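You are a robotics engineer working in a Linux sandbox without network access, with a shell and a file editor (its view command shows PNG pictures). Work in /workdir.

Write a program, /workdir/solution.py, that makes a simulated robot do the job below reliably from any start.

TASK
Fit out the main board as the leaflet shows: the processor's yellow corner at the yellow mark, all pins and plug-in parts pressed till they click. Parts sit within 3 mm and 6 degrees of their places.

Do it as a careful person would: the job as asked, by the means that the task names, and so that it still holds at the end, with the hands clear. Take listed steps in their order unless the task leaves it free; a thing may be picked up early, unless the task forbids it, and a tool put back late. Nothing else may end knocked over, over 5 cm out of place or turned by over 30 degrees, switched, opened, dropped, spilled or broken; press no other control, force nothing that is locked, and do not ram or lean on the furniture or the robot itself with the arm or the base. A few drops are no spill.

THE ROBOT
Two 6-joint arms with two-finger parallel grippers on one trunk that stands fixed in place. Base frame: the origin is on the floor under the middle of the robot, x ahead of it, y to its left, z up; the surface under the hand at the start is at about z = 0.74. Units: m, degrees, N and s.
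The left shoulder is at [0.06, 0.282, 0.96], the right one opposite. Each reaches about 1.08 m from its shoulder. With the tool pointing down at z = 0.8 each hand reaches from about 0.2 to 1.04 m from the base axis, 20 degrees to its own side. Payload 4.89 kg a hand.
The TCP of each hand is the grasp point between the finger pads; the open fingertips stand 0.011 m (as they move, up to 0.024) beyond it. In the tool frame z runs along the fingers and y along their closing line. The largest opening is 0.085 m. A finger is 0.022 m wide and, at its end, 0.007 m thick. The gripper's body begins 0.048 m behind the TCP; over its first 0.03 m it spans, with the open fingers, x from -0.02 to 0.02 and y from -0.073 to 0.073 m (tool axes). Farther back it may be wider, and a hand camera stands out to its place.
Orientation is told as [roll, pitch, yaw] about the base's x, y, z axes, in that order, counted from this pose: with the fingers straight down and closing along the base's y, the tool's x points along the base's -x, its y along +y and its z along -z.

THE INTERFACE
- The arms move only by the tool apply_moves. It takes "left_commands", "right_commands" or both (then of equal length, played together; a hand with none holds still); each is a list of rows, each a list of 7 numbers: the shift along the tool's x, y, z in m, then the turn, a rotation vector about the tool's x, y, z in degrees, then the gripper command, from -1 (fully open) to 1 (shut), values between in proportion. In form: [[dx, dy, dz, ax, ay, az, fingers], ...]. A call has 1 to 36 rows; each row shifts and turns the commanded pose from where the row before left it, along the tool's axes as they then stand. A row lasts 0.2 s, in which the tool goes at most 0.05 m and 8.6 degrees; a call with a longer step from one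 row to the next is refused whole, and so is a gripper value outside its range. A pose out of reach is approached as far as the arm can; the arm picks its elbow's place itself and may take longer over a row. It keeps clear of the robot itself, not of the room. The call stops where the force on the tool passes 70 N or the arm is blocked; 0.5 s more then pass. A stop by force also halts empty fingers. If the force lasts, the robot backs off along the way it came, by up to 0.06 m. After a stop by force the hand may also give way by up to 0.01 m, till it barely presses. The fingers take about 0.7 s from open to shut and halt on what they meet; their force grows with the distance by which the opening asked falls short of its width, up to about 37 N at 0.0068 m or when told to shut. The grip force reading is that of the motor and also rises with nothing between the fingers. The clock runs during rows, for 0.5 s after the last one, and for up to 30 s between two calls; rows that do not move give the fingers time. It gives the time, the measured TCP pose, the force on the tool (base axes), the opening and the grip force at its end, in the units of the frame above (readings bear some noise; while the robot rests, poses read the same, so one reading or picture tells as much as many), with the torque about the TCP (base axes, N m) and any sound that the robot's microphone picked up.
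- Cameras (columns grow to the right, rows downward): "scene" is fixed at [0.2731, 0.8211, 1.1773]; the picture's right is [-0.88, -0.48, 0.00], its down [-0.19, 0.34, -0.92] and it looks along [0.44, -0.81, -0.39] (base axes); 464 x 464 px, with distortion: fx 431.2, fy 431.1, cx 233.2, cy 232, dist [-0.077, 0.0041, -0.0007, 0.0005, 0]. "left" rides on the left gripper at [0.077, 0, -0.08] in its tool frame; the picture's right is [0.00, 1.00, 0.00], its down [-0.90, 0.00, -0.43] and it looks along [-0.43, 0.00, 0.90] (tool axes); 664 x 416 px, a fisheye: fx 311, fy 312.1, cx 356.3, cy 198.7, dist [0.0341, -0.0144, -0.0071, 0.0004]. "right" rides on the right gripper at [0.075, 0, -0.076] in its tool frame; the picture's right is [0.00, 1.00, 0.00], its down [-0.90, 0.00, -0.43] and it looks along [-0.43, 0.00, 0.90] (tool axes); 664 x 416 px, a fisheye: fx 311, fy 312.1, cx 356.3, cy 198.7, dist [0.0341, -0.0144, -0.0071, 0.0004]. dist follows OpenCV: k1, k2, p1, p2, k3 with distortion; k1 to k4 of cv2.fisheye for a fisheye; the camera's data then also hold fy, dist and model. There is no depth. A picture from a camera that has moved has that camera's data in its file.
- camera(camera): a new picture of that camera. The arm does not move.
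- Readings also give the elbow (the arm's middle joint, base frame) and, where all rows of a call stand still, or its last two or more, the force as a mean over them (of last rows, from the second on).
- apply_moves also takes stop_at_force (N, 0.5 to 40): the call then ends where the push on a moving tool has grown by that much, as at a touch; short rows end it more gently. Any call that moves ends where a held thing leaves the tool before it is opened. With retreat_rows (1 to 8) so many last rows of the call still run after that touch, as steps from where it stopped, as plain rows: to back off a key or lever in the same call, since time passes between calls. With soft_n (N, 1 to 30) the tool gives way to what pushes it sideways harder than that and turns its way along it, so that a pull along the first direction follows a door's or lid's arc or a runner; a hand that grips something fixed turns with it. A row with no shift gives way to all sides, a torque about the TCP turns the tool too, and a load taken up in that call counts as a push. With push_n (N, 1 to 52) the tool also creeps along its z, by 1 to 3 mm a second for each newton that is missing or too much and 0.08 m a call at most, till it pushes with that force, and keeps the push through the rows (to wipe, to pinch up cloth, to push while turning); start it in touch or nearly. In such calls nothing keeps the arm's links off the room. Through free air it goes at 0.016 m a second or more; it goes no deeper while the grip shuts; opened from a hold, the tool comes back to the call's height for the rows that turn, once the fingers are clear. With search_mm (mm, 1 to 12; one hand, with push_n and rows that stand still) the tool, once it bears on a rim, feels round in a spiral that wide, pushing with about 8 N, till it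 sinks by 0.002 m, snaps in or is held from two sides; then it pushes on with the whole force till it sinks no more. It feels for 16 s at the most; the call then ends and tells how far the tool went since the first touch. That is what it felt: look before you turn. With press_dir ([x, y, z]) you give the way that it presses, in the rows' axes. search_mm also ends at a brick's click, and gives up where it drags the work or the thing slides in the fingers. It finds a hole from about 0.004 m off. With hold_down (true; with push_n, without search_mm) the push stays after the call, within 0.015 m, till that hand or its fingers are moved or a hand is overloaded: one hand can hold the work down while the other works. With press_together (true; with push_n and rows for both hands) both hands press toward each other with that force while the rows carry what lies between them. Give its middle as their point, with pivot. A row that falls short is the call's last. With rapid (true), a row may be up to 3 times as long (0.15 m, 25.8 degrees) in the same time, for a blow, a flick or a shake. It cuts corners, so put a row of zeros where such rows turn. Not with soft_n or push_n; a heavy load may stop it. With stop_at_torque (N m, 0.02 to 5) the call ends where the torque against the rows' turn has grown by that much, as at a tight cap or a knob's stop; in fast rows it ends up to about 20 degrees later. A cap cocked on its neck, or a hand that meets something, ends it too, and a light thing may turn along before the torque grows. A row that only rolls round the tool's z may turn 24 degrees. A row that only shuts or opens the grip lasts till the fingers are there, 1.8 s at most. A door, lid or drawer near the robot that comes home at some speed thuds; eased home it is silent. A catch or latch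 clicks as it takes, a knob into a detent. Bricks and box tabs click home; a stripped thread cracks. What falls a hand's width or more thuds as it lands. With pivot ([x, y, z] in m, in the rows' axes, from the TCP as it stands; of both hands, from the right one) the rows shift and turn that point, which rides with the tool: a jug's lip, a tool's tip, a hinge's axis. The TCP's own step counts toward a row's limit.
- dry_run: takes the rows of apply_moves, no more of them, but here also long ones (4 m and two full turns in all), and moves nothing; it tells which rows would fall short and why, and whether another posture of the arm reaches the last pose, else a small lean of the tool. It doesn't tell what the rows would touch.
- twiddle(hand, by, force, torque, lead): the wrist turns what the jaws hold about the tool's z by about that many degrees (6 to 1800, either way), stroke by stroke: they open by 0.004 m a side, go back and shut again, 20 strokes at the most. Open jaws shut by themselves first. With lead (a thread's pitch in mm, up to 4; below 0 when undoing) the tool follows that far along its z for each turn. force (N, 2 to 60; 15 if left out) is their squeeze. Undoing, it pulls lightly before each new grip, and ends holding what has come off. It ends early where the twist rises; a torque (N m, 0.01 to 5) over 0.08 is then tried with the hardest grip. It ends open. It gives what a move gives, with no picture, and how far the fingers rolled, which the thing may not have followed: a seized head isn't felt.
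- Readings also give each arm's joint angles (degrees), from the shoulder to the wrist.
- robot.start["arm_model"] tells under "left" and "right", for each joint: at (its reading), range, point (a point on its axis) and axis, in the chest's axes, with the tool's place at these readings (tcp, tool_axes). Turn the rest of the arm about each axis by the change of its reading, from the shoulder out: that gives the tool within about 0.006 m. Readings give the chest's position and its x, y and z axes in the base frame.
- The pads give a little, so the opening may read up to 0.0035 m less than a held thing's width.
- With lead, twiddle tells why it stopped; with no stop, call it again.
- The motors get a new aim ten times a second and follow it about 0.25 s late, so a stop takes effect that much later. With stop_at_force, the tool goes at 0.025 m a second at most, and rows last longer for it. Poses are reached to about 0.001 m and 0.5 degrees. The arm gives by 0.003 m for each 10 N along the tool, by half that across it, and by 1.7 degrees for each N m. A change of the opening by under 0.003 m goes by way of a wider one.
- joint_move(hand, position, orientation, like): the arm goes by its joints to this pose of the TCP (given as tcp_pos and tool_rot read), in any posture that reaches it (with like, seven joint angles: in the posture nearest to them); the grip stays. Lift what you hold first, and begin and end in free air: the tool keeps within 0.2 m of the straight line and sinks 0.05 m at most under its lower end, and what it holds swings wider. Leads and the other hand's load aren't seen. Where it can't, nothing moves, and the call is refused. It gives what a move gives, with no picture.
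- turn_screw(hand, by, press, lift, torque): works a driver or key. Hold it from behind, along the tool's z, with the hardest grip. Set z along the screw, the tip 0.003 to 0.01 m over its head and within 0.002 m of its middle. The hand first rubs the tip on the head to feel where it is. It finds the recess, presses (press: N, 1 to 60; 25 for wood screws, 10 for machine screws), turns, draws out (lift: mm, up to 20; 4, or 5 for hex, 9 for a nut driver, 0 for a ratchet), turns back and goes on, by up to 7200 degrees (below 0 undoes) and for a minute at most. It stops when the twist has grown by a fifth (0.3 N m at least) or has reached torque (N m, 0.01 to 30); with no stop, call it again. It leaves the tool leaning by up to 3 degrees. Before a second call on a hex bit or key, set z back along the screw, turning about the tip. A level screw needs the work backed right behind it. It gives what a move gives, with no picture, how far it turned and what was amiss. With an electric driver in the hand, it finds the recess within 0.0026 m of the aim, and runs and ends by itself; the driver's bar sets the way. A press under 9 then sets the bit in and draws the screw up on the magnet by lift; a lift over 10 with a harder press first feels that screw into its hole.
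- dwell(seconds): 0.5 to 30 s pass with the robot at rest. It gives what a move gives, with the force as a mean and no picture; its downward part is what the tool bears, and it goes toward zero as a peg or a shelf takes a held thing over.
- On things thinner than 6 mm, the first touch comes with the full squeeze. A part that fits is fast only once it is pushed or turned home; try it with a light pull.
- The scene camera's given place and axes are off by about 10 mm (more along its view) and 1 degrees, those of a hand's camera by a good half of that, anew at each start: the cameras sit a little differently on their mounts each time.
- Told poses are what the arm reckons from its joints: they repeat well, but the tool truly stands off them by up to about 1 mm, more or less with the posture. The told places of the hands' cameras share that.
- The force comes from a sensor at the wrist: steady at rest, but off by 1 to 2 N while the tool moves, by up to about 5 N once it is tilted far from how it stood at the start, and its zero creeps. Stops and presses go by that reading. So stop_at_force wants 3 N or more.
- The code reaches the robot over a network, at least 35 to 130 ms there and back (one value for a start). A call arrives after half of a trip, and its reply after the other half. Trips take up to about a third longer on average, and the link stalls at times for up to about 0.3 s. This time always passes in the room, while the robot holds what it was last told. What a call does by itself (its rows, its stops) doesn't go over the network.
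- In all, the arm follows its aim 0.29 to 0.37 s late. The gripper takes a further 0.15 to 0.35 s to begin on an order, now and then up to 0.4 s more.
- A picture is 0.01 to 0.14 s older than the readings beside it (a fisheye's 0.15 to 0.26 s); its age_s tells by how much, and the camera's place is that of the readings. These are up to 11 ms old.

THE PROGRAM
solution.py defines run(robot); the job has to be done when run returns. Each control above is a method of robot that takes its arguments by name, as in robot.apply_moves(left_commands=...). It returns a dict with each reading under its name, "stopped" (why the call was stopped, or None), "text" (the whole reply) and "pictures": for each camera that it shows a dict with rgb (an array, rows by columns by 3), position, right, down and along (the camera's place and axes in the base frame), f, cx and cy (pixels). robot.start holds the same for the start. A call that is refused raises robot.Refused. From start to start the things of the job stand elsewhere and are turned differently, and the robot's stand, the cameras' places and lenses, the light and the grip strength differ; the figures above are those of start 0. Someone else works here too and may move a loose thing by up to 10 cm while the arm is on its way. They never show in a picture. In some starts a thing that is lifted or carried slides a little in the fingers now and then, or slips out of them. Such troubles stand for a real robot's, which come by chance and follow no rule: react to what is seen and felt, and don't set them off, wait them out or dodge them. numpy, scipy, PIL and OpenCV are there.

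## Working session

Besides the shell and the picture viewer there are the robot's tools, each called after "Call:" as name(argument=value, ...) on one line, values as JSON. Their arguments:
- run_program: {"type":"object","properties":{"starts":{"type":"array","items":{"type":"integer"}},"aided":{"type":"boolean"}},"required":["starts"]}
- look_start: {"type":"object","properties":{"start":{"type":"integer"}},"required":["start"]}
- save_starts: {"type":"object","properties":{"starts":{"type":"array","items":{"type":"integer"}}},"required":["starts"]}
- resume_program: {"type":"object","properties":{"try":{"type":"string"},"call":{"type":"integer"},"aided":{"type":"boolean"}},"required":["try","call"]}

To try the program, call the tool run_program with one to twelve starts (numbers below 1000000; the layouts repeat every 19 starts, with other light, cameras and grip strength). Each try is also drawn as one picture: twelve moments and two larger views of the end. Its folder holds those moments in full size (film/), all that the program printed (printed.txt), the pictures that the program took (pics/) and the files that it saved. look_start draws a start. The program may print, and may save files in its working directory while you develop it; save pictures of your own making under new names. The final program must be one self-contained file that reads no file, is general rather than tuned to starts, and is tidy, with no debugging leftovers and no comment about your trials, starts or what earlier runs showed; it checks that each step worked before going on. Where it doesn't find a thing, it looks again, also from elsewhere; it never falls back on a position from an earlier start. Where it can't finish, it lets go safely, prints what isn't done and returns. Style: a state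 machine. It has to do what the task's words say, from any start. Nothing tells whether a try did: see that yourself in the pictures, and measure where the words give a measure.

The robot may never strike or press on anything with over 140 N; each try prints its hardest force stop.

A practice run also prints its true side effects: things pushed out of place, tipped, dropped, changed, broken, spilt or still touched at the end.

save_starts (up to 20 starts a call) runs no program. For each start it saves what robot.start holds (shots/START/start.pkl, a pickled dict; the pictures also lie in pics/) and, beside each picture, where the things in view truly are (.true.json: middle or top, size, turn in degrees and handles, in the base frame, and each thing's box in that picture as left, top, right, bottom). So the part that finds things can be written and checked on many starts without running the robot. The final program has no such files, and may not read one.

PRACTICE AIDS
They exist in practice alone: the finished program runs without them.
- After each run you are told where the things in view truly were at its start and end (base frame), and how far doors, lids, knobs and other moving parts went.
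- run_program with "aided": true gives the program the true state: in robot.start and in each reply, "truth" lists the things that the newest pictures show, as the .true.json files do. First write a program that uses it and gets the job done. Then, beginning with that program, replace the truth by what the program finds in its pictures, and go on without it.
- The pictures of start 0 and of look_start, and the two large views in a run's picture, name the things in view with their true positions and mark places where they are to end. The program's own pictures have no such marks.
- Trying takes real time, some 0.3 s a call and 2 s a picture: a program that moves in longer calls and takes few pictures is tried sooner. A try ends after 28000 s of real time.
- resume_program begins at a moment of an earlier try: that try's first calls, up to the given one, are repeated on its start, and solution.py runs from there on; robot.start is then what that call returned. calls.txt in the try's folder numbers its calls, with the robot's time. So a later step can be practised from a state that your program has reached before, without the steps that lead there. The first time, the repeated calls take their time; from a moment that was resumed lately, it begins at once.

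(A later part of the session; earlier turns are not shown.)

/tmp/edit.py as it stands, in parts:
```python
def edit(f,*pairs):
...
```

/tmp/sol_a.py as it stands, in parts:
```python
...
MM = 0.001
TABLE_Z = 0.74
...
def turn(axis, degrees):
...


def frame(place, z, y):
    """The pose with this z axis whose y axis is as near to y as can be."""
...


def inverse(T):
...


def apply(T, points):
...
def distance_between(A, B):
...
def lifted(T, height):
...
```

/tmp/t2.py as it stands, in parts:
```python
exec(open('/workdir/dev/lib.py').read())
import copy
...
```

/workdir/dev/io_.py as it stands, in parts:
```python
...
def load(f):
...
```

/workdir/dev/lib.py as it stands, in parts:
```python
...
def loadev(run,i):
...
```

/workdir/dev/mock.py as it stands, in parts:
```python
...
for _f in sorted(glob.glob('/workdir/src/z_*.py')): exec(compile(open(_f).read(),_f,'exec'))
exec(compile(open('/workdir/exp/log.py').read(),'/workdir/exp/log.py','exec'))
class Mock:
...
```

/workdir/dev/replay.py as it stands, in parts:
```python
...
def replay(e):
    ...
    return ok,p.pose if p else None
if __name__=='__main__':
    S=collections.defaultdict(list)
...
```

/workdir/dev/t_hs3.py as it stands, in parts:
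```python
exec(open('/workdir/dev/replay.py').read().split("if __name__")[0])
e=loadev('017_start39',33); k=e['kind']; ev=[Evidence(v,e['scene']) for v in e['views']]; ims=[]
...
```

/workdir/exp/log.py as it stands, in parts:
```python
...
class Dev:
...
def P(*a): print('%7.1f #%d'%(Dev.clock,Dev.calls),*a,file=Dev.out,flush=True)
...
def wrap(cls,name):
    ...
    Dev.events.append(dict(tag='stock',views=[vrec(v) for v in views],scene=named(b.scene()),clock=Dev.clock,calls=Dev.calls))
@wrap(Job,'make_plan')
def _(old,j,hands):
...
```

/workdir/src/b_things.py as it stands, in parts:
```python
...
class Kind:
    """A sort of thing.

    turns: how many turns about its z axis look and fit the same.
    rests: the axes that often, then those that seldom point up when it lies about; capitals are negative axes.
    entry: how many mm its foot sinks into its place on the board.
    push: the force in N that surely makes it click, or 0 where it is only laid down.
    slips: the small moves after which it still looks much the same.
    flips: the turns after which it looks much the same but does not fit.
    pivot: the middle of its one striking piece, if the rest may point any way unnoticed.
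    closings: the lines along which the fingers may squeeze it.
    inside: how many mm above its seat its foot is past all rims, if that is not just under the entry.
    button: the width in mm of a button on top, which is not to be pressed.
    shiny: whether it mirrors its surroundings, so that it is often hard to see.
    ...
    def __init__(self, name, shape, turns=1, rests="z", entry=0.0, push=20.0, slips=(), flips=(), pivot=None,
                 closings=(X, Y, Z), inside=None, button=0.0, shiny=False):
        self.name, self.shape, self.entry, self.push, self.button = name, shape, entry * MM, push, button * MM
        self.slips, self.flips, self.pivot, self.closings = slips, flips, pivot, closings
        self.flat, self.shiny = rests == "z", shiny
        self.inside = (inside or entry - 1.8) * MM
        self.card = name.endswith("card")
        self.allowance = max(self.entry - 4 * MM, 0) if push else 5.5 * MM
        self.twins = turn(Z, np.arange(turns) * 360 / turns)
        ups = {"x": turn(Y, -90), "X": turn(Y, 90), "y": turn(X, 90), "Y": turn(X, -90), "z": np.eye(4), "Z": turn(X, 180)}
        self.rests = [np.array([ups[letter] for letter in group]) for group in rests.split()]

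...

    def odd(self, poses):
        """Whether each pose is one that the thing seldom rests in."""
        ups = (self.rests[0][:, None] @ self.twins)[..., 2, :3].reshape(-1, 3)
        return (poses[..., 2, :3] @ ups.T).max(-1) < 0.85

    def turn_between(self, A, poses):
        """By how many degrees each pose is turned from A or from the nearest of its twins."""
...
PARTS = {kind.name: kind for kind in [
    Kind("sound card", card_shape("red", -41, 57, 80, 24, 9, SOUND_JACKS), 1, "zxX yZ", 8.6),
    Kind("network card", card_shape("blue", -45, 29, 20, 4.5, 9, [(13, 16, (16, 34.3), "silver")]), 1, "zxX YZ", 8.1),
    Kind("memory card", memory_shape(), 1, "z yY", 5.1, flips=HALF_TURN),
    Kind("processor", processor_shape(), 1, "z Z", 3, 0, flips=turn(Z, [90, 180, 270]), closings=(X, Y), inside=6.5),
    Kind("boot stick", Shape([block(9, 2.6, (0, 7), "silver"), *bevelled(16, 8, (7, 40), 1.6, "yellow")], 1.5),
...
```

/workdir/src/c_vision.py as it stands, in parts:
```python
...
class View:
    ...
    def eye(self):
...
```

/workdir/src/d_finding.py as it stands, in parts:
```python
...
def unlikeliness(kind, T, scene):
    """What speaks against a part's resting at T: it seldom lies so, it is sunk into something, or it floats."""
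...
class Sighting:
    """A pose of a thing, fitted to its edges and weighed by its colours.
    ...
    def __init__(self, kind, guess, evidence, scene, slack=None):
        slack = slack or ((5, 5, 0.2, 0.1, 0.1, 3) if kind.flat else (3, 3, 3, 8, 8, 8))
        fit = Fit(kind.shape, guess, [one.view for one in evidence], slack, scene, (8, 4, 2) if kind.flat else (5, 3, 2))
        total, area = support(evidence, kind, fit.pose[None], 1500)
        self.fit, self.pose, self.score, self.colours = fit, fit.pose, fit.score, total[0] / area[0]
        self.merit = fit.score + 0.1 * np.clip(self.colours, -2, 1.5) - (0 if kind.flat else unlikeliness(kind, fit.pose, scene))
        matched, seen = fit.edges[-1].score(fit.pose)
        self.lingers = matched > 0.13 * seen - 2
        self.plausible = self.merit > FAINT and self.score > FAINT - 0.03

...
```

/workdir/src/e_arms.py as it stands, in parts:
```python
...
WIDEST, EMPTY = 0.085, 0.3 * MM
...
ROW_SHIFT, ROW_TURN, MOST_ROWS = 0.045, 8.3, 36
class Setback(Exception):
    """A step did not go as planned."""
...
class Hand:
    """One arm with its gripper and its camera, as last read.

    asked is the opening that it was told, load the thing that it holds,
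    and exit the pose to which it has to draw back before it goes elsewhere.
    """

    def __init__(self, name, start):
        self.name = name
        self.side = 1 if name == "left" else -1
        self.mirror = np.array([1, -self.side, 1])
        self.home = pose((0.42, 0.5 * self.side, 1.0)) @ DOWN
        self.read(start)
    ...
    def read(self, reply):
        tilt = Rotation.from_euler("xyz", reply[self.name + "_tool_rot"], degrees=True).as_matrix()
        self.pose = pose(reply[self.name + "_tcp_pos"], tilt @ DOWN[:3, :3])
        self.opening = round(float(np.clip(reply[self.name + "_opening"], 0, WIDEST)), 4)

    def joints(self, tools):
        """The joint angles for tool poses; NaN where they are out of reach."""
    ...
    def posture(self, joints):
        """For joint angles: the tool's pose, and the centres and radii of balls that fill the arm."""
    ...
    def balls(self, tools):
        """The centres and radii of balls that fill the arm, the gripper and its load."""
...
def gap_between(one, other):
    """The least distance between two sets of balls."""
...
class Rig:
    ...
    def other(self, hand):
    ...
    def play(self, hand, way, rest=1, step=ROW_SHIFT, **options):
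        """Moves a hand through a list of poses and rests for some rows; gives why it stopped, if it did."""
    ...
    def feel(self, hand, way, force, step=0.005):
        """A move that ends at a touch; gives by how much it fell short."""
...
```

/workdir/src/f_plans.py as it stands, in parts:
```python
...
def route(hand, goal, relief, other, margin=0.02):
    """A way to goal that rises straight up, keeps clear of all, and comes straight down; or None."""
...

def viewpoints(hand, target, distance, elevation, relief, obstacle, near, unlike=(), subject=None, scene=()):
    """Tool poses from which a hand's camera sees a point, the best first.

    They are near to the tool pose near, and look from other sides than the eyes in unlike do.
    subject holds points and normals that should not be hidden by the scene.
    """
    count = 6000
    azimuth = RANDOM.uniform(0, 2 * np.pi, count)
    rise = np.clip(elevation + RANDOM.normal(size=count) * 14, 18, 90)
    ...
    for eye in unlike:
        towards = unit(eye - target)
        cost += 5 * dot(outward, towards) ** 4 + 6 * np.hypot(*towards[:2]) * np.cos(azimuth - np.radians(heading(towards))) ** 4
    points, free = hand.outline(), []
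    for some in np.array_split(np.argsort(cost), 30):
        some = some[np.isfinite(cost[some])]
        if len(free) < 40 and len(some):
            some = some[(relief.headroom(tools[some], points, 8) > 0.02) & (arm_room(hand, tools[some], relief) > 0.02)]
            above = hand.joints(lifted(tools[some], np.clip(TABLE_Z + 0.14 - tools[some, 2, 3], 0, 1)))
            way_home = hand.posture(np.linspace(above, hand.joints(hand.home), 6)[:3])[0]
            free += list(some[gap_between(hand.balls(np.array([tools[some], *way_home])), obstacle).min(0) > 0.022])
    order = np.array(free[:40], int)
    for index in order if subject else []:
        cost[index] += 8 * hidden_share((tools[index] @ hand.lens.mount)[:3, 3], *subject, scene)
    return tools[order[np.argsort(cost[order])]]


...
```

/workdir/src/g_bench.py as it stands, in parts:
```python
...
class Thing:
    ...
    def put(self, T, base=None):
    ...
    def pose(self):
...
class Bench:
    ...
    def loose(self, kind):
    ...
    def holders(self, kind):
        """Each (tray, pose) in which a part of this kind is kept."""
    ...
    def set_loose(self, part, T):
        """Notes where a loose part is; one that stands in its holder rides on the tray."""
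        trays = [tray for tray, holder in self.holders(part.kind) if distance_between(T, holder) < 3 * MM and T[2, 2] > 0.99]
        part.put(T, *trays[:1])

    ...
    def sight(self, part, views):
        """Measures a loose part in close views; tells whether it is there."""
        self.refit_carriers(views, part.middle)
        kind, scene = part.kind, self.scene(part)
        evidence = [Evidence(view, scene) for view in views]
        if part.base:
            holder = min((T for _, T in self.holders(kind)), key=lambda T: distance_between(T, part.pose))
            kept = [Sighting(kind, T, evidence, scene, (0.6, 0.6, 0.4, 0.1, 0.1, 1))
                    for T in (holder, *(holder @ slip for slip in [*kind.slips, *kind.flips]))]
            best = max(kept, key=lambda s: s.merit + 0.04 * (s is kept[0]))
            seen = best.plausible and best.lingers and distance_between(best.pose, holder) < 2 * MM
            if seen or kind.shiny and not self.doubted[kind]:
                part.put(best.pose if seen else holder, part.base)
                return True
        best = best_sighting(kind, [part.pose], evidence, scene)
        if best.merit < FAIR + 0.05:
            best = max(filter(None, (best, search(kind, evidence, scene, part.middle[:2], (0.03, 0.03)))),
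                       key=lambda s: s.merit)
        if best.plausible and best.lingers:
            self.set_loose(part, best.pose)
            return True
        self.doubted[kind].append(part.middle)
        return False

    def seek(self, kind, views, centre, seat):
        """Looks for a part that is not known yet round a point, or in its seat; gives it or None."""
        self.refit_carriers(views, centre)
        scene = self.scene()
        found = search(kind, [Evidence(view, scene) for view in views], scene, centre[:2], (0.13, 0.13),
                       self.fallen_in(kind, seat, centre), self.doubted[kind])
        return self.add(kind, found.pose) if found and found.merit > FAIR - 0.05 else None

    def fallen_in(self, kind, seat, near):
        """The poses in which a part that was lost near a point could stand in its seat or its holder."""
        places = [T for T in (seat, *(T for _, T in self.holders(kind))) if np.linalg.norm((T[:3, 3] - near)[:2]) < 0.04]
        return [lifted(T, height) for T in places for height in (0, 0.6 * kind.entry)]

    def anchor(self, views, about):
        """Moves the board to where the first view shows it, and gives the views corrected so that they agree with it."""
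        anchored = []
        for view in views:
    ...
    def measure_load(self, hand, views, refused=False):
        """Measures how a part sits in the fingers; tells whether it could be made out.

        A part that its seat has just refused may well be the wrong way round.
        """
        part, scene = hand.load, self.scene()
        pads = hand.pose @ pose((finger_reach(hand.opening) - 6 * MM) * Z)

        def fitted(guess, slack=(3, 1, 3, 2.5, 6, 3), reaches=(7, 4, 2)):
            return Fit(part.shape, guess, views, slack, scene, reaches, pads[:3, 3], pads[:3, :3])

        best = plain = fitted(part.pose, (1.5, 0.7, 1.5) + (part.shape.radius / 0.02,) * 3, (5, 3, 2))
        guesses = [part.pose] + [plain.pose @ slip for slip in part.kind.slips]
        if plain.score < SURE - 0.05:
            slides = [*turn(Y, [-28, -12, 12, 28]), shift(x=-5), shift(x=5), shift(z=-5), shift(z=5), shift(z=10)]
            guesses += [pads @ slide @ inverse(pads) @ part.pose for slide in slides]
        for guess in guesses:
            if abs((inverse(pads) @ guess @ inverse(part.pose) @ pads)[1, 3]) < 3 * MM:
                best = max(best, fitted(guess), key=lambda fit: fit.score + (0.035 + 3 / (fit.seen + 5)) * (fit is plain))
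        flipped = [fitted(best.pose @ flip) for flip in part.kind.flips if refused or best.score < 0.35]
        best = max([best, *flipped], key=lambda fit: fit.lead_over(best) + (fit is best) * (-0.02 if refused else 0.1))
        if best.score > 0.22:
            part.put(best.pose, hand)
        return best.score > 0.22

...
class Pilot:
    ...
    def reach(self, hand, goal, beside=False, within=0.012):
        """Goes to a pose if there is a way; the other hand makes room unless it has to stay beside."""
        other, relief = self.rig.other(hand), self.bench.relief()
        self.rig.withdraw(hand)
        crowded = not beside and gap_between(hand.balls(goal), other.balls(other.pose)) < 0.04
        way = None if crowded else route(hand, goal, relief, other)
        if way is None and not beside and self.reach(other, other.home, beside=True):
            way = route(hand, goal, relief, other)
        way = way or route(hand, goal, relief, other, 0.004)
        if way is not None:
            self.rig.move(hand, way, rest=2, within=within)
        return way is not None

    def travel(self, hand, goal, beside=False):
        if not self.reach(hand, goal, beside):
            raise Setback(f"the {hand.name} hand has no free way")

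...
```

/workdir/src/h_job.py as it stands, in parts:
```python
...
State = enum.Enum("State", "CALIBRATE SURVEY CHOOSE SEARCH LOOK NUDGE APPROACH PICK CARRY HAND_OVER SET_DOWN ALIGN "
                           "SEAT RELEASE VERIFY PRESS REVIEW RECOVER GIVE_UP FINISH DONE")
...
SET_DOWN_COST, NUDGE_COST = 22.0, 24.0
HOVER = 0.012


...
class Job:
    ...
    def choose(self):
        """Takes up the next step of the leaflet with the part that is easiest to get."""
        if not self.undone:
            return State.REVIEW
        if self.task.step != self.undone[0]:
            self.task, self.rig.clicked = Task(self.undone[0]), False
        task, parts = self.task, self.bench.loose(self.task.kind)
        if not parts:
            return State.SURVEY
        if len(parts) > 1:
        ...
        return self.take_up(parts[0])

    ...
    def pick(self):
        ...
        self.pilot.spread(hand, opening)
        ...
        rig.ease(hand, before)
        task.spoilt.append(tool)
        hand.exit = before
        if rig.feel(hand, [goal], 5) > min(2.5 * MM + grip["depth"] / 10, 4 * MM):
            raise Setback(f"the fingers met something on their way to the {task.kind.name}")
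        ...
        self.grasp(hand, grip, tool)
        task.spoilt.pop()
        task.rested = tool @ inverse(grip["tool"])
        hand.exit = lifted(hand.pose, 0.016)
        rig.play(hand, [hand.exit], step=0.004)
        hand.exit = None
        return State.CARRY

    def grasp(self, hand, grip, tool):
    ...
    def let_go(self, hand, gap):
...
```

Call:
resume_program(try="018_start52", call=312)

```text
start 52: the program ran to its end; ended at 763 s after 49 calls; force stops 0; side effects: none; picture: runs/022_start52/film.png
truly, at the start (base frame, m): main board middle [0.62, 0.04, 0.759], turned -90.0 degrees; processor middle [0.586, -0.146, 0.759], turned 14.0 degrees; finned cooler middle [0.659, -0.227, 0.762], turned 84.0 degrees; push pin middle [0.502, -0.162, 0.766], turned 104.0 degrees; push pin middle [0.53, -0.164, 0.751], turned 93.0 degrees; push pin middle [0.409, -0.223, 0.749], turned -85.0 degrees; push pin middle [0.421, -0.265, 0.749], turned -28.0 degrees; memory card middle [0.442, -0.236, 0.761], turned -76.0 degrees; memory card middle [0.476, -0.228, 0.761], turned -76.0 degrees; sound card middle [0.766, 0.337, 0.741], turned -72.0 degrees; network card middle [0.775, 0.16, 0.742], turned -178.0 degrees; square heat sink middle [0.667, 0.366, 0.75], turned -83.0 degrees; narrow heat sink middle [0.416, -0.018, 0.751], turned 79.0 degrees; disk module middle [0.578, 0.318, 0.766], turned -90.0 degrees; security module middle [0.578, 0.268, 0.76], turned -90.0 degrees; boot stick middle [0.578, 0.218, 0.766], turned -90.0 degrees
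truly, at the end (base frame, m): main board middle [0.62, 0.04, 0.759], turned -90.0 degrees; finned cooler middle [0.64, 0.004, 0.786], turned 180.0 degrees; push pin middle [0.602, 0.041, 0.783], turned -30.0 degrees; push pin middle [0.677, -0.034, 0.783], turned -177.0 degrees; push pin middle [0.602, -0.034, 0.783], turned -78.0 degrees; push pin middle [0.677, 0.041, 0.783], turned 107.0 degrees; memory card middle [0.442, -0.236, 0.761], turned -76.0 degrees; memory card middle [0.476, -0.228, 0.761], turned -76.0 degrees; sound card middle [0.763, 0.344, 0.741], turned -72.0 degrees; network card middle [0.775, 0.16, 0.742], turned -178.0 degrees; square heat sink middle [0.603, 0.096, 0.771], turned 90.0 degrees; narrow heat sink middle [0.642, -0.061, 0.772], turned 90.0 degrees; disk module middle [0.574, 0.32, 0.766], turned -87.0 degrees; security module middle [0.575, 0.27, 0.76], turned -87.0 degrees; boot stick middle [0.578, 0.22, 0.766], turned -87.0 degrees; start button block middle [0.568, 0.1, 0.773], turned -90.0 degrees
[0.2, 0.0, 0.0] [0.01, 0.03, 0.05]
-- [1. 0. 0.] 0
8 [531.7 217.6 797. ] [-0.2, 0.2, 89.7] F [0.0, -0.7, -1.1] M [0.09, -0.01, 0.04] op 0.0032 None
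-- [1. 0. 0.] 2
7 [531.2 218.1 797.2] [-2.3, -0.2, 89.7] F [0.2, -0.8, -0.9] M [0.13, 0.03, 0.03] op 0.0032 None
-- [1. 0. 0.] 3.5
8 [530.2 217.9 796.5] [-3.6, 0.2, 89.8] F [0.4, -0.6, -3.9] M [0.15, 0.03, 0.06] op 0.0032 None
-- [1. 0. 0.] -3.5
7 [532.7 218.1 796.9] [3.6, 0.4, 89.8] F [0.2, -0.2, -1.1] M [0.04, 0.05, 0.04] op 0.0032 None
-- [0. 0. 1.] 3
8 [531.6 217.7 797.2] [-0.1, 0.6, 86.6] F [-0.1, -0.3, -1.0] M [0.04, 0.0, 0.02] op 0.0032 None
-- [0. 0. 1.] -6
8 [531.8 217.7 796.7] [0.2, 0.2, 95.9] F [0.8, -1.3, -4.3] M [0.03, 0.01, -0.25] op 0.0032 None
-- [1. 0. 0.] 5
7 [529.7 217.6 796.2] [-5.4, 0.1, 89.9] F [-0.3, -0.5, -3.7] M [0.15, 0.21, 0.28] op 0.0036 None
```

```bash
cd /workdir; python3 - <<'E'
import cv2,glob,numpy as np
F=sorted(glob.glob('/workdir/runs/022_start52/pics/*left.png'))[-7:]
ims=[(255*(cv2.imread(f)[60:300,180:520]/255)**0.65).astype(np.uint8) for f in F]; ims.append(0*ims[0])
cv2.imwrite('/workdir/v/pp.png',np.vstack([np.hstack(ims[:4]),np.hstack(ims[4:])]))
E
```

```text
(no output)
```

View /workdir/v/pp.png

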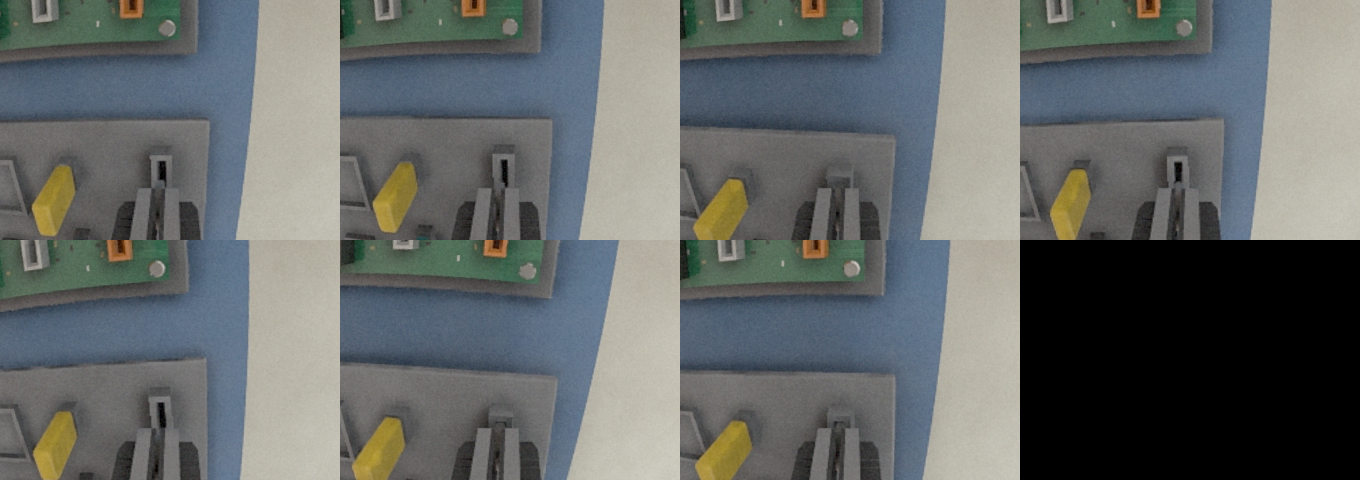

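```bash
cd /workdir; grep -n "def frame" -A14 src/a_geometry.py; sed -n 300,323p src/b_things.py | cut -c1-170; cat dev/edit.py; grep -n "way_out\|stuck" src/*.py
```

```text
48:def frame(place, z, y):
49-    """The pose with this z axis whose y axis is as near to y as can be."""
50-    x, z = np.broadcast_arrays(unit(np.cross(y, z)), unit(z))
51-    return pose(place, np.stack([x, np.cross(z, x), z], -1))
52-
53-
54-def inverse(T):
55-    back = T[..., :3, :3].swapaxes(-1, -2)
56-    return pose(-(back @ T[..., :3, 3:])[..., 0], back)
57-
58-
59-def apply(T, points):
60-    return np.asarray(points) @ T[:3, :3].T + T[:3, 3]
61-
62-
    Kind("security module", module_shape("teal", 20, 28, 16, -3, (14.5, 24)), 1, "zyY xX", 6.4, flips=HALF_TURN),
    Kind("narrow heat sink", heat_sink_shape(14, 50, 22, (3, 10)), 2, "zx Z", 2.9, slips=fin_slips(5.5, 22),
         flips=[shift(z=22) @ turn(Y, 180)]),
    Kind("square heat sink", heat_sink_shape(28, 28, 20, (6, 6)), 4, "z xZ", 2.9, slips=fin_slips(5.1, 20),
         flips=[shift(z=20) @ turn(Y, 180)], closings=(X, Z)),
    Kind("switch", Shape([block(12.9, 5.2, (0, 8), "black"), *bevelled(19.6, 13.8, (8, 21.6), 0.6, "red"),
                          rod((0, 0), 9, (21.6, 23.5), "silver")], 1.5), 2, "zxy Z", 7.4, closings=(X, Y), button=9),
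    Kind("cooler", cooler_shape(), 4, "z Zx", 5.3, 0, fin_slips(5.3, 34), closings=(X,)),
    Kind("push pin", pin_shape(), 12, "zx Z", 13, 30, pivot=34.3 * Z, closings=(X, Z), inside=6.2),
    Kind("coin cell", Shape([rod((0, 10), 20, (-1.6, 1.6), "silver", "y")], 1.5), 2, "zy", 9.7, shiny=True),
    Kind("buzzer", Shape([block(10, 4, (0, 8), "black"), rod((0, 0), 13.6, (8, 21.3), "black"),
                          rod((0, 0), 3, (21.3, 21.3 + PAINT), "silver")], 1.5), 2, "zxy Z", 7.2,
         slips=turn(Z, [20, -20, 45, 90, -45]), closings=turn(Z, np.arange(0, 180, 30))[:, :3, 0]),
]}


def stocked(carrier, load):
    """The board or a tray as it looks with a list of (shape, pose) on it."""
    return Kind("carrier", Shape(carrier.solids + [s.moved(T) for shape, T in load for s in shape.solids], 3.0), flips=HALF_TURN)


# The parts that tell the two trays apart at first sight.
TRAY_MARKS = [[(PARTS[name].shape, shift(*place) @ turn(Z, yaw)) for name, place, yaw in holders]
              for holders in (HOLDERS[0][2:6], HOLDERS[1][:3])]
def edit(f,*pairs):
    s=open('/workdir/'+f).read()
    for a,b in zip(pairs[::2],pairs[1::2]):
        assert s.count(a)==1,(f,s.count(a),a)
        s=s.replace(a,b)
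    open('/workdir/'+f,'w').write(s)
```

```bash
cd /workdir; cat > /tmp/e.py <<'E'
import sys; sys.path.insert(0,'/workdir/dev')
from edit import edit
edit('src/b_things.py',
'''    rests: the axes that often, then those that seldom point up when it lies about; capitals are negative axes.
''','''    rests: the axes that often, then those that seldom point up when it lies about; capitals are negative axes,
        and v and w the diagonals between x and y.
''',
'''        self.card = name.endswith("card")
''','''        self.card, self.disc = name.endswith("card"), name.endswith("cell")
''',
'''"z": np.eye(4), "Z": turn(X, 180)}
''','''"z": np.eye(4), "Z": turn(X, 180),
               "v": turn(X, 90) @ turn(Z, 45), "w": turn(X, 90) @ turn(Z, -45)}
''',
'''    def odd(self, poses):''','''    def righted(self, T):
        """T itself; but a disc may have rolled unnoticed, so its lowest point is taken for its foot."""
        middle, axis = self.shape.middle, T[:3, 1]
        return frame(apply(T, middle), Z - axis[2] * axis + 1e-3 * T[:3, 2], axis) @ pose(-middle) if self.disc else T

    def odd(self, poses):''',
'2, "zxy Z", 7.2,','2, "zxyvw Z", 7.2,')
edit('src/d_finding.py',
'''        self.fit, self.pose, self.score, self.colours = fit, fit.pose, fit.score, total[0] / area[0]
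        self.merit = fit.score + 0.1 * np.clip(self.colours, -2, 1.5) - (0 if kind.flat else unlikeliness(kind, fit.pose, scene))
''','''        self.fit, self.pose, self.score, self.colours = fit, kind.righted(fit.pose), fit.score, total[0] / area[0]
        self.merit = fit.score + 0.1 * np.clip(self.colours, -2, 1.5) - (0 if kind.flat else unlikeliness(kind, self.pose, scene))
''')
edit('src/e_arms.py',
'''    asked is the opening that it was told, load the thing that it holds,
''','''    asked is the opening that it was told, load the thing that it holds, weight the downward force on it,
''',
'''        self.opening = round(float(np.clip(reply[self.name + "_opening"], 0, WIDEST)), 4)
''','''        self.opening = round(float(np.clip(reply[self.name + "_opening"], 0, WIDEST)), 4)
        self.weight = -reply[self.name + "_contact_force"][2]
''')
edit('src/f_plans.py',
'''def viewpoints(''','''def way_out(hand, tools):
    """Tool poses, followed by the first poses on the hand's way home from them."""
    above = hand.joints(lifted(tools, np.clip(TABLE_Z + 0.14 - tools[..., 2, 3], 0, 1)))
    return np.array([tools, *hand.posture(np.linspace(above, hand.joints(hand.home), 6)[:3])[0]])


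def viewpoints(''',
'''            above = hand.joints(lifted(tools[some], np.clip(TABLE_Z + 0.14 - tools[some, 2, 3], 0, 1)))
            way_home = hand.posture(np.linspace(above, hand.joints(hand.home), 6)[:3])[0]
            free += list(some[gap_between(hand.balls(np.array([tools[some], *way_home])), obstacle).min(0) > 0.022])
''','''            free += list(some[gap_between(hand.balls(way_out(hand, tools[some])), obstacle).min(0) > 0.022])
''')
edit('src/g_bench.py',
'''        trays = [tray for tray, holder in self.holders(part.kind) if distance_between(T, holder) < 3 * MM and T[2, 2] > 0.99]
''','''        trays = [tray for tray, holder in self.holders(part.kind) if distance_between(T, holder) < 4 * MM and T[2, 2] > 0.985]
''',
'''        if part.base:
            holder = min((T for _, T in self.holders(kind)), key=lambda T: distance_between(T, part.pose))
            kept = [Sighting(kind, T, evidence, scene, (0.6, 0.6, 0.4, 0.1, 0.1, 1))
                    for T in (holder, *(holder @ slip for slip in [*kind.slips, *kind.flips]))]
            best = max(kept, key=lambda s: s.merit + 0.04 * (s is kept[0]))
            seen = best.plausible and best.lingers and distance_between(best.pose, holder) < 2 * MM
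            if seen or kind.shiny and not self.doubted[kind]:
                part.put(best.pose if seen else holder, part.base)
                return True
        best =''','''        if self.sight_in_holder(part, evidence, scene):
            return True
        best =''',
'''            self.set_loose(part, best.pose)
            return True
        self.doubted[kind].append(part.middle)
        return False
''','''            self.set_loose(part, best.pose)
            self.sight_in_holder(part, evidence, scene)
            return True
        self.doubted[kind].append(part.middle)
        return False

    def sight_in_holder(self, part, evidence, scene):
        """Sets a part that stands in a holder square with it, since it would jam if it were drawn out askew."""
        if not part.base:
            return False
        kind = part.kind
        holder = min((T for _, T in self.holders(kind)), key=lambda T: distance_between(T, part.pose))
        kept = [Sighting(kind, T, evidence, scene, (0.6, 0.6, 0.4, 0.1, 0.1, 0.3 if kind.disc else 1))
                for T in (holder, *(holder @ slip for slip in [*kind.slips, *kind.flips]))]
        best = max(kept, key=lambda s: s.merit + 0.04 * (s is kept[0]))
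        seen = best.plausible and best.lingers and distance_between(best.pose, holder) < 2 * MM
        trusted = seen or kind.shiny and not self.doubted[kind]
        if trusted:
            part.put(best.pose if seen else holder, part.base)
        return trusted
''',
'''        places = [T for T in (seat, *(T for _, T in self.holders(kind))) if np.linalg.norm((T[:3, 3] - near)[:2]) < 0.04]
''','''        places = [T for T, reach in ((seat, 0.05), *((T, 0.14) for _, T in self.holders(kind)))
                  if np.linalg.norm((T[:3, 3] - near)[:2]) < reach
                  and all(distance_between(T, part.pose) > 5 * MM for part in self.loose(kind))]
''',
'''        for guess in guesses:
            if abs(''','''        credit = 0.02 if refused else 0.035 + 3 / (plain.seen + 5)
        for guess in guesses:
            if abs(''',
'fit.score + (0.035 + 3 / (fit.seen + 5)) * (fit is plain))','fit.score + credit * (fit is plain))',
'''        crowded = not beside and gap_between(hand.balls(goal), other.balls(other.pose)) < 0.04
        way = None if crowded else route(hand, goal, relief, other)
        if way is None and not beside and self.reach(other, other.home, beside=True):
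''','''        crowded = not beside and gap_between(hand.balls(goal), other.balls(way_out(other, other.pose))).min() < 0.04
        way = None if crowded else route(hand, goal, relief, other)
        if way is None and not beside and self.send_home(other):
''',
'''    def travel(self''','''    def send_home(self, hand):
        """Takes a hand out of the way; if the other one bars its way, that goes first."""
        return any(self.reach(one, one.home, beside=True) and one is hand for one in (hand, self.rig.other(hand), hand))

    def travel(self''')
edit('src/h_job.py',
'HOVER = 0.012\n','HOVER, TRAY_WEIGHT = 0.012, 2.5\n',
'''        hand.exit = before
        if rig.feel''','''        hand.exit, holder, unloaded = before, part.base, hand.weight
        if rig.feel''',
'''        task.spoilt.pop()
        task.rested = tool @ inverse(grip["tool"])
        hand.exit = lifted(hand.pose, 0.016)
        rig.play(hand, [hand.exit], step=0.004)
        hand.exit = None
        return State.CARRY
''','''        task.rested, gripped = tool @ inverse(grip["tool"]), hand.pose
        hand.exit = lifted(gripped, 0.016)
        rig.play(hand, [hand.exit], rest=3, step=0.004)
        hand.exit = None
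        if holder and hand.weight - unloaded > TRAY_WEIGHT:
            rig.feel(hand, [gripped], 5, step=0.003)
            self.let_go(hand, grip["gap"])
            self.bench.set_loose(part, task.rested)
            raise Setback(f"the {task.kind.name} jammed in its holder")
        task.spoilt.pop()
        return State.CARRY
''',
'''        if not self.undone:
            return State.FINISH
        if isinstance''','''        if not self.undone:
            return State.FINISH
        for hand in self.rig.hands:
            if task.setbacks > 1 and not hand.load:
                self.pilot.send_home(hand)
        if isinstance''')
edit('exp/log.py',
'''@wrap(Job,'make_plan')''','''@wrap(Rig,'play')
def _(old,rig,hand,way,rest=1,step=ROW_SHIFT,**o):
    r=old(rig,hand,way,rest,step,**o)
    if rest==2 and step==0.008: Dev.w=hand.weight
    if rest==3 and step==0.004 and not o and hand.load: P('     lift',hand.load.kind.name,'%.1f'%(hand.weight-Dev.w))
    return r
@wrap(Job,'make_plan')''')
E
python3 /tmp/e.py && python3 dev/build.py exp/log.py && python3 - <<'E'
exec(open('/workdir/dev/replay.py').read().split("if __name__")[0])
k=PARTS['coin cell']; print(k.shape.middle)
for run,evs in (('018_start48',(36,37,38,39,40)),('018_start51',(35,)),('018_start52',(34,))):
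  for i in evs:
    e=loadev(run,i)
    if e['tag']=='seek': e['seat']=np.eye(4)
    ok,T=replay(e); print(run,i,e['tag'],ok,(apply(T,e['kind'].shape.middle)*1e3).round(1),'axis',T[:3,1].round(3),'up',T[:3,2].round(2),'turn',e['kind'].turn_between(T,e['pose']).round(0))
E
sed -i 's/^case(.*$//' /tmp/t2.py; cat >> /tmp/t2.py <<'E'
import builtins
E
grep -n "def ease" -B1 -A5 src/e_arms.py | head; cat dev/mock.py | tail -22 | cut -c1-200
```

```text
2817 lines
[0.   0.   0.01]
018_start48 36 sight True [616.  228.1 755.6] axis [ 1.   -0.03  0.  ] up [-0.  0.  1.] turn 0.0
018_start48 37 seek True [617.5 228.9 756.1] axis [ 1.   -0.04  0.03] up [-0.03  0.    1.  ] turn 31.0
018_start48 38 sight True [628.7 232.8 749.7] axis [ 0.16 -0.22  0.96] up [-0.58  0.77  0.27] turn 115.0
018_start48 39 sight True [616.4 227.8 755.5] axis [ 1.   -0.03  0.  ] up [-0.  0.  1.] turn 14.0
018_start48 40 sight True [616.2 228.  755.5] axis [ 1.   -0.03  0.  ] up [-0.  0.  1.] turn 14.0
018_start51 35 sight True [376.7 197.8 747.3] axis [-0.59 -0.23  0.77] up [ 0.41 -0.91  0.04] turn 44.0
018_start52 34 sight True [531.3 218.3 755.2] axis [ 1. -0.  0.] up [-0.  0.  1.] turn 0.0
200-
201:    def ease(self, hand, goal):
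202-        """A short move that always takes up the play in the joints from the same side."""
203-        before = hand.posture(hand.joints(lifted(goal, 5 * MM)) + (0.15, 0, 0, 0, 0.3, 0.3))[0]
204-        self.move(hand, [before, before, goal], rest=2, step=0.008)
205-
206-    def withdraw(self, hand):
                pts=apply(s.tool[h],np.vstack(hand_points(round(s.op[h]/MM)))[::2]); sc=s.fixed+[(p[0].shape,p[1]) for p in s.parts if not(hold and p is hold[0])]+[(hand_shape(round(s.op[o],3)),s.tool
                if hold and not stop_at_force and np.linalg.norm(row[:3])>0.0085: pts=np.vstack([pts,apply(hold[0][1],hold[0][0].shape.cloud[::3])])
                for sh,T in sc:
                    if np.linalg.norm(apply(T,sh.middle)-s.tool[h][:3,3])<sh.radius+0.2:
                        c=sh.clearance(apply(inverse(T),pts),0.003).min()
                        if c<worst: worst=c; what=shape_name(sh)
                if s.H[h].leeway(s.tool[h])<-25: P('!!! out of reach',h,f1(s.H[h].joints(s.tool[h])))
        if worst<-0.0005: P('!!! COLLISION',h,what,'%.1f'%(worst*1e3),stop_at_force)
        s.clock+=0.5; r={'clock':s.clock,'stopped':stopped,'text':text}
        for h,T in s.tool.items(): r.update({h+'_tcp_pos':T[:3,3],h+'_tool_rot':Rotation.from_matrix(T[:3,:3]@DOWN[:3,:3].T).as_euler('xyz',degrees=True),h+'_opening':s.op[h],h+'_contact_force':np.zer
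        return r
    def camera(s,camera):
        l=s.lens[camera]; v=View(None,l,s.tool[camera],0); sc=s.fixed+[(p[0].shape,p[1]) for p in s.parts]+[(hand_shape(round(s.op[h],4)),T) for h,T in s.tool.items()]
        k=1.6; W,H=int(664/k),int(416/k); g=np.dstack(np.meshgrid((np.arange(W)+.5)*664/W-.5,(np.arange(H)+.5)*416/H-.5)).reshape(-1,2); im=np.zeros((len(g),3)); rays=v.rays(g+s.rng.uniform(-.4,.4,g.s
        for a in range(0,len(g),12000):
            d,w,c,n=trace(sc,v.eye,rays[a:a+12000]); im[a:a+12000]=np.where((w>=0)[:,None],COLOURS[c]*(0.8+0.2*n[:,2:]+0.07*n[:,:1]+0.04*n[:,1:2]),90)
        im=cv2.GaussianBlur(cv2.resize(im.reshape(H,W,3).astype(np.float32),(664,416),interpolation=cv2.INTER_LINEAR),(0,0),0.4)+s.rng.normal(size=(416,664,1))*1.5
        rgb=im.clip(0,255).astype(np.uint8); cv2.imwrite('pics/%03d_%s.png'%(Dev.calls,camera),rgb[...,::-1]); return {'pictures':{camera:{'rgb':rgb}}}
n=int(sys.argv[1]); d=f'/workdir/runs/mock_start{n}'; os.makedirs(d+'/pics',exist_ok=True); os.chdir(d); m=Mock(n)
if sys.argv[2:]:
    keep=[STEPS[int(i)] for i in sys.argv[2:]]; STEPS[:]=keep
run(m)
```

```bash
cd /workdir; ls; ls runs | tail -5; wc -l src/*.py solution.py; cat dev/build.py; cat exp/log.py | head -120
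```

```text
dev
exp
pics
runs
shots
solution.py
src
start0
v
021_start48
022_start52
mock_start1
mock_start5
mock_start8
   311 src/a_geometry.py
   330 src/b_things.py
   264 src/c_vision.py
   350 src/d_finding.py
   219 src/e_arms.py
   403 src/f_plans.py
   335 src/g_bench.py
   504 src/h_job.py
  2817 solution.py
  5533 total
import glob,sys
# python3 dev/build.py            -> final program from src/
# python3 dev/build.py exp/x.py   -> src (without z_) + experiment
fs=sorted(glob.glob('/workdir/src/[a-z]_*.py'))
if len(sys.argv)>1: fs=fs+sys.argv[1:]
open('/workdir/solution.py','w').write(''.join(open(f).read() for f in fs))
compile(open('/workdir/solution.py').read(),'solution.py','exec'); print(len(open('/workdir/solution.py').readlines()),'lines')

import os,pickle,time,traceback,resource
class Dev:
    cap=2300; out=None; clock=0.0; calls=0; events=[]; job=None; truth=None; crops=[]
def P(*a): print('%7.1f #%d'%(Dev.clock,Dev.calls),*a,file=Dev.out,flush=True)
def f1(v): return '('+' '.join('%.1f'%x for x in np.ravel(v))+')'
def d6(A,B,c=None):
    c=A[:3,3] if c is None else c; t=twist_between(A,B,c); return f1(t[:3]*1e3)+f1(np.degrees(t[3:]))
def shape_name(sh):
    for n,k in PARTS.items():
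        if k.shape is sh: return n
    for n,s in dict(ROOM=ROOM,LEAFLET=LEAFLET,BOARD=BOARD,T0=TRAYS[0],T1=TRAYS[1]).items():
        if s is sh: return n
    return 2*(sh.solids[0].span[0]+0.1*MM)
def named(sc): return [(shape_name(s),T) for s,T in sc]
def vrec(v): return dict(call=v.call,hand=v.hand,tool=v.tool,opening=v.opening,others=named(v.others),mount=v.lens.mount)
def gdesc(g,T):
    t=T@g['tool']; tip=apply(g['tool'],(0,0,finger_reach(g['width'])))*1e3
    return 'w%.0f tip(%.0f,%.0f,%.0f) v%.1f t%.0f g%.1f s%.1f c%.1f'%(g['width']*1e3,*tip,g['cover']*1e3,np.degrees(np.arccos(min(1,-t[2,2]))),g['gap']*1e3,g['shortfall']*1e3,g['cost'])
class Tap:
    def __init__(s,r): s.r=r; s.start=r.start; s.Refused=r.Refused
    def apply_moves(s,**k):
        Dev.calls+=1; r=s.r.apply_moves(**k); Dev.clock=r['clock']; Dev.last=r; return r
    def camera(s,**k):
        Dev.calls+=1; r=s.r.camera(**k); Dev.truth=r.get('truth'); return r
def wrap(cls,name):
    def deco(f):
        old=getattr(cls,name); setattr(cls,name,lambda *a,**k:f(old,*a,**k))
    return deco
@wrap(Rig,'picture')
def _(old,rig,hand):
    v=old(rig,hand); v.call=Dev.calls; v.hand=hand.name; return v
@wrap(Rig,'send')
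def _(old,rig,hand,rows,**o):
    a=hand.pose; op=hand.opening; st=old(rig,hand,rows,**o); heard=re.findall(r'heard:.*',Dev.last['text']); t=Dev.job.task
    if st or heard or o or abs(op-hand.opening)>0.0003:
        w=''
        if t.part is not None and t.step[1] and Dev.job.calibrated and hand.load and o: w='at '+d6(Dev.job.target,t.part.pose)
        P('    ',hand.name[0],len(rows),{k:v for k,v in o.items() if k!='press_dir'},'moved',f1((hand.pose-a)[:3,3]*1e3),w,'F',f1(Dev.last[hand.name+'_contact_force']),'op %.1f/%.1f'%(Dev.last[hand.name+'_opening']*1e3,hand.asked*1e3),(st or '')[:150].replace('the force on the tool changed by as much as was asked','TOUCH').replace('; the commanded pose is now the measured one',''),heard or '')
    return st
@wrap(Rig,'move')
def _(old,rig,hand,way,*a,**k):
    try: old(rig,hand,way,*a,**k)
    except Setback as e:
        if 'short' in str(e): P('     SHORT',d6(way[-1],hand.pose),'joints',f1(hand.joints(hand.pose)),'least leeway %.0f'%hand.leeway(np.array(way)).min(),Dev.last['text'][:200].replace('\n',' '))
        raise
    if distance_between(hand.pose,way[-1])>0.004: P('     off by',d6(way[-1],hand.pose))
def event(tag,part,views,T,before,**k):
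    b=Dev.job.bench; sc=b.scene(part)
    f=Fit(part.shape,T,views,(1e-3,)*6,sc,(2,))
    Dev.events.append(dict(tag=tag,name=part.kind.name,pose=T,before=before,views=[vrec(v) for v in views],scene=named(sc),clock=Dev.clock,calls=Dev.calls,score=f.score,**k))
    tr=''
    if Dev.truth:
        c=apply(T,part.shape.middle); n={'cooler':'finned cooler','switch':'start button block','buzzer':'beeper'}.get(part.kind.name,part.kind.name); L=[t for t in Dev.truth if t['name']==n and 'centre' in t]
        if L: t=min(L,key=lambda t:np.linalg.norm(c-t['centre'])); tr=' truth%s tilt %.0f/%s'%(f1((t['centre']-c)*1e3),np.degrees(np.arccos(min(1,T[2,2]))),t.get('tilt'))
    return 'ev%d score %.2f/%.0f%s'%(len(Dev.events)-1,f.score,f.seen,tr)
@wrap(Bench,'sight')
def _(old,b,part,views):
    A=part.pose; ok=old(b,part,views); P('   sight',ok,'held' if part.base else '',d6(A,part.pose,apply(A,part.shape.middle)),event('sight',part,views,part.pose,A,ok=ok)); return ok
@wrap(Bench,'seek')
def _(old,b,kind,views,c,seat):
    p=old(b,kind,views,c,seat); q=p or Thing(kind.shape,pose(c),kind); P('   seek',f1(c*1e3),p and f1(p.middle*1e3),event('seek',q,views,q.pose,q.pose,centre=c,seat=seat,ok=bool(p))); return p
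@wrap(Bench,'anchor')
def _(old,b,views,c):
    A=b.board.pose; r=old(b,views,c); P('   anchor',d6(A,b.board.pose,c),[d6(v.tool,w.tool,c) for v in views for w in r if w.call==v.call],'elev',[int(np.degrees(np.arcsin(unit(v.eye-c)[2]))) for v in views],'dist',[int(1e3*np.linalg.norm(v.eye-c)) for v in views]); return r
@wrap(Bench,'measure_load')
def _(old,b,hand,views,*a):
    p=hand.load; A=p.pose; ok=old(b,hand,views,*a); P('   load',ok,d6(A,p.pose),event('load',p,views,p.pose,A,ok=ok,tool=hand.pose,opening=hand.opening)); return ok
@wrap(Bench,'measure_fitted')
def _(old,b,part,seat,views):
    f=old(b,part,seat,views); x=misplacement(part.kind,f.pose,seat); P('   fitted',part.kind.name,'beside %.1f height %.1f tilt %.1f'%(x[0]*1e3,x[1]*1e3,x[2]),d6(seat,f.pose),event('fitted',part,views,f.pose,seat)); return f
@wrap(Bench,'take_stock')
def _(old,b,views,wanted):
    old(b,views,wanted); P('   stock',len(views),'views; missing',[n for n in set(wanted) if len(b.loose(PARTS[n]))<wanted.count(n)],'mounts',[d6(h.lens.told,h.lens.mount) for h in Dev.job.rig.hands])
    Dev.events.append(dict(tag='stock',views=[vrec(v) for v in views],scene=named(b.scene()),clock=Dev.clock,calls=Dev.calls))
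@wrap(Rig,'play')
def _(old,rig,hand,way,rest=1,step=ROW_SHIFT,**o):
    r=old(rig,hand,way,rest,step,**o)
    if rest==2 and step==0.008: Dev.w=hand.weight
    if rest==3 and step==0.004 and not o and hand.load: P('     lift',hand.load.kind.name,'%.1f'%(hand.weight-Dev.w))
    return r
@wrap(Job,'make_plan')
def _(old,j,hands):
    p=old(j,hands); P('   plan',p and '%s %.1f [%s]%s'%(p.hand.name,p.cost,gdesc(p.grip,j.task.part.pose),'' if p.taken is None else ' HO [%s]'%gdesc(p.taken,j.target))); return p
for _s in State:
    if _s is not State.DONE:
        def _w(old,j,_s=_s):
            P('==' if _s is State.CHOOSE else ' ',_s.name,j.setback if _s is State.RECOVER else '','%s cpu %.0f mem %.0f'%(j.undone[:1],time.process_time(),resource.getrusage(0).ru_maxrss/1e3) if _s is State.CHOOSE else gdesc(j.task.grip,j.target) if _s is State.ALIGN else gdesc(j.task.plan.taken,j.target) if _s is State.HAND_OVER else '')
            if _s is State.CHOOSE: pickle.dump(Dev.events,open('events.pkl','wb'))
            if Dev.clock>Dev.cap and _s not in (State.FINISH,State.RECOVER) and not any(h.load for h in j.rig.hands): P('CAPPED'); return State.FINISH
            r=old(j)
            if _s is State.GIVE_UP and j.calibrated and j.undone and j.task.step[1]:
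                P('SKIPPED',j.task.step); STEPS.remove(j.task.step); return State.CHOOSE
            return r
        wrap(Job,_s.name.lower())(_w)
def run(robot):
    Dev.out=open('log.txt','w'); t0=time.time(); Dev.job=Job(Tap(robot))
    try: Dev.job.run()
    except Exception: P(traceback.format_exc()); print(traceback.format_exc()[-400:])
    pickle.dump(Dev.events,open('events.pkl','wb'))
    P('END real %.0f cpu %.0f mem %.0f'%(time.time()-t0,time.process_time(),resource.getrusage(resource.RUSAGE_SELF).ru_maxrss/1e3))
```

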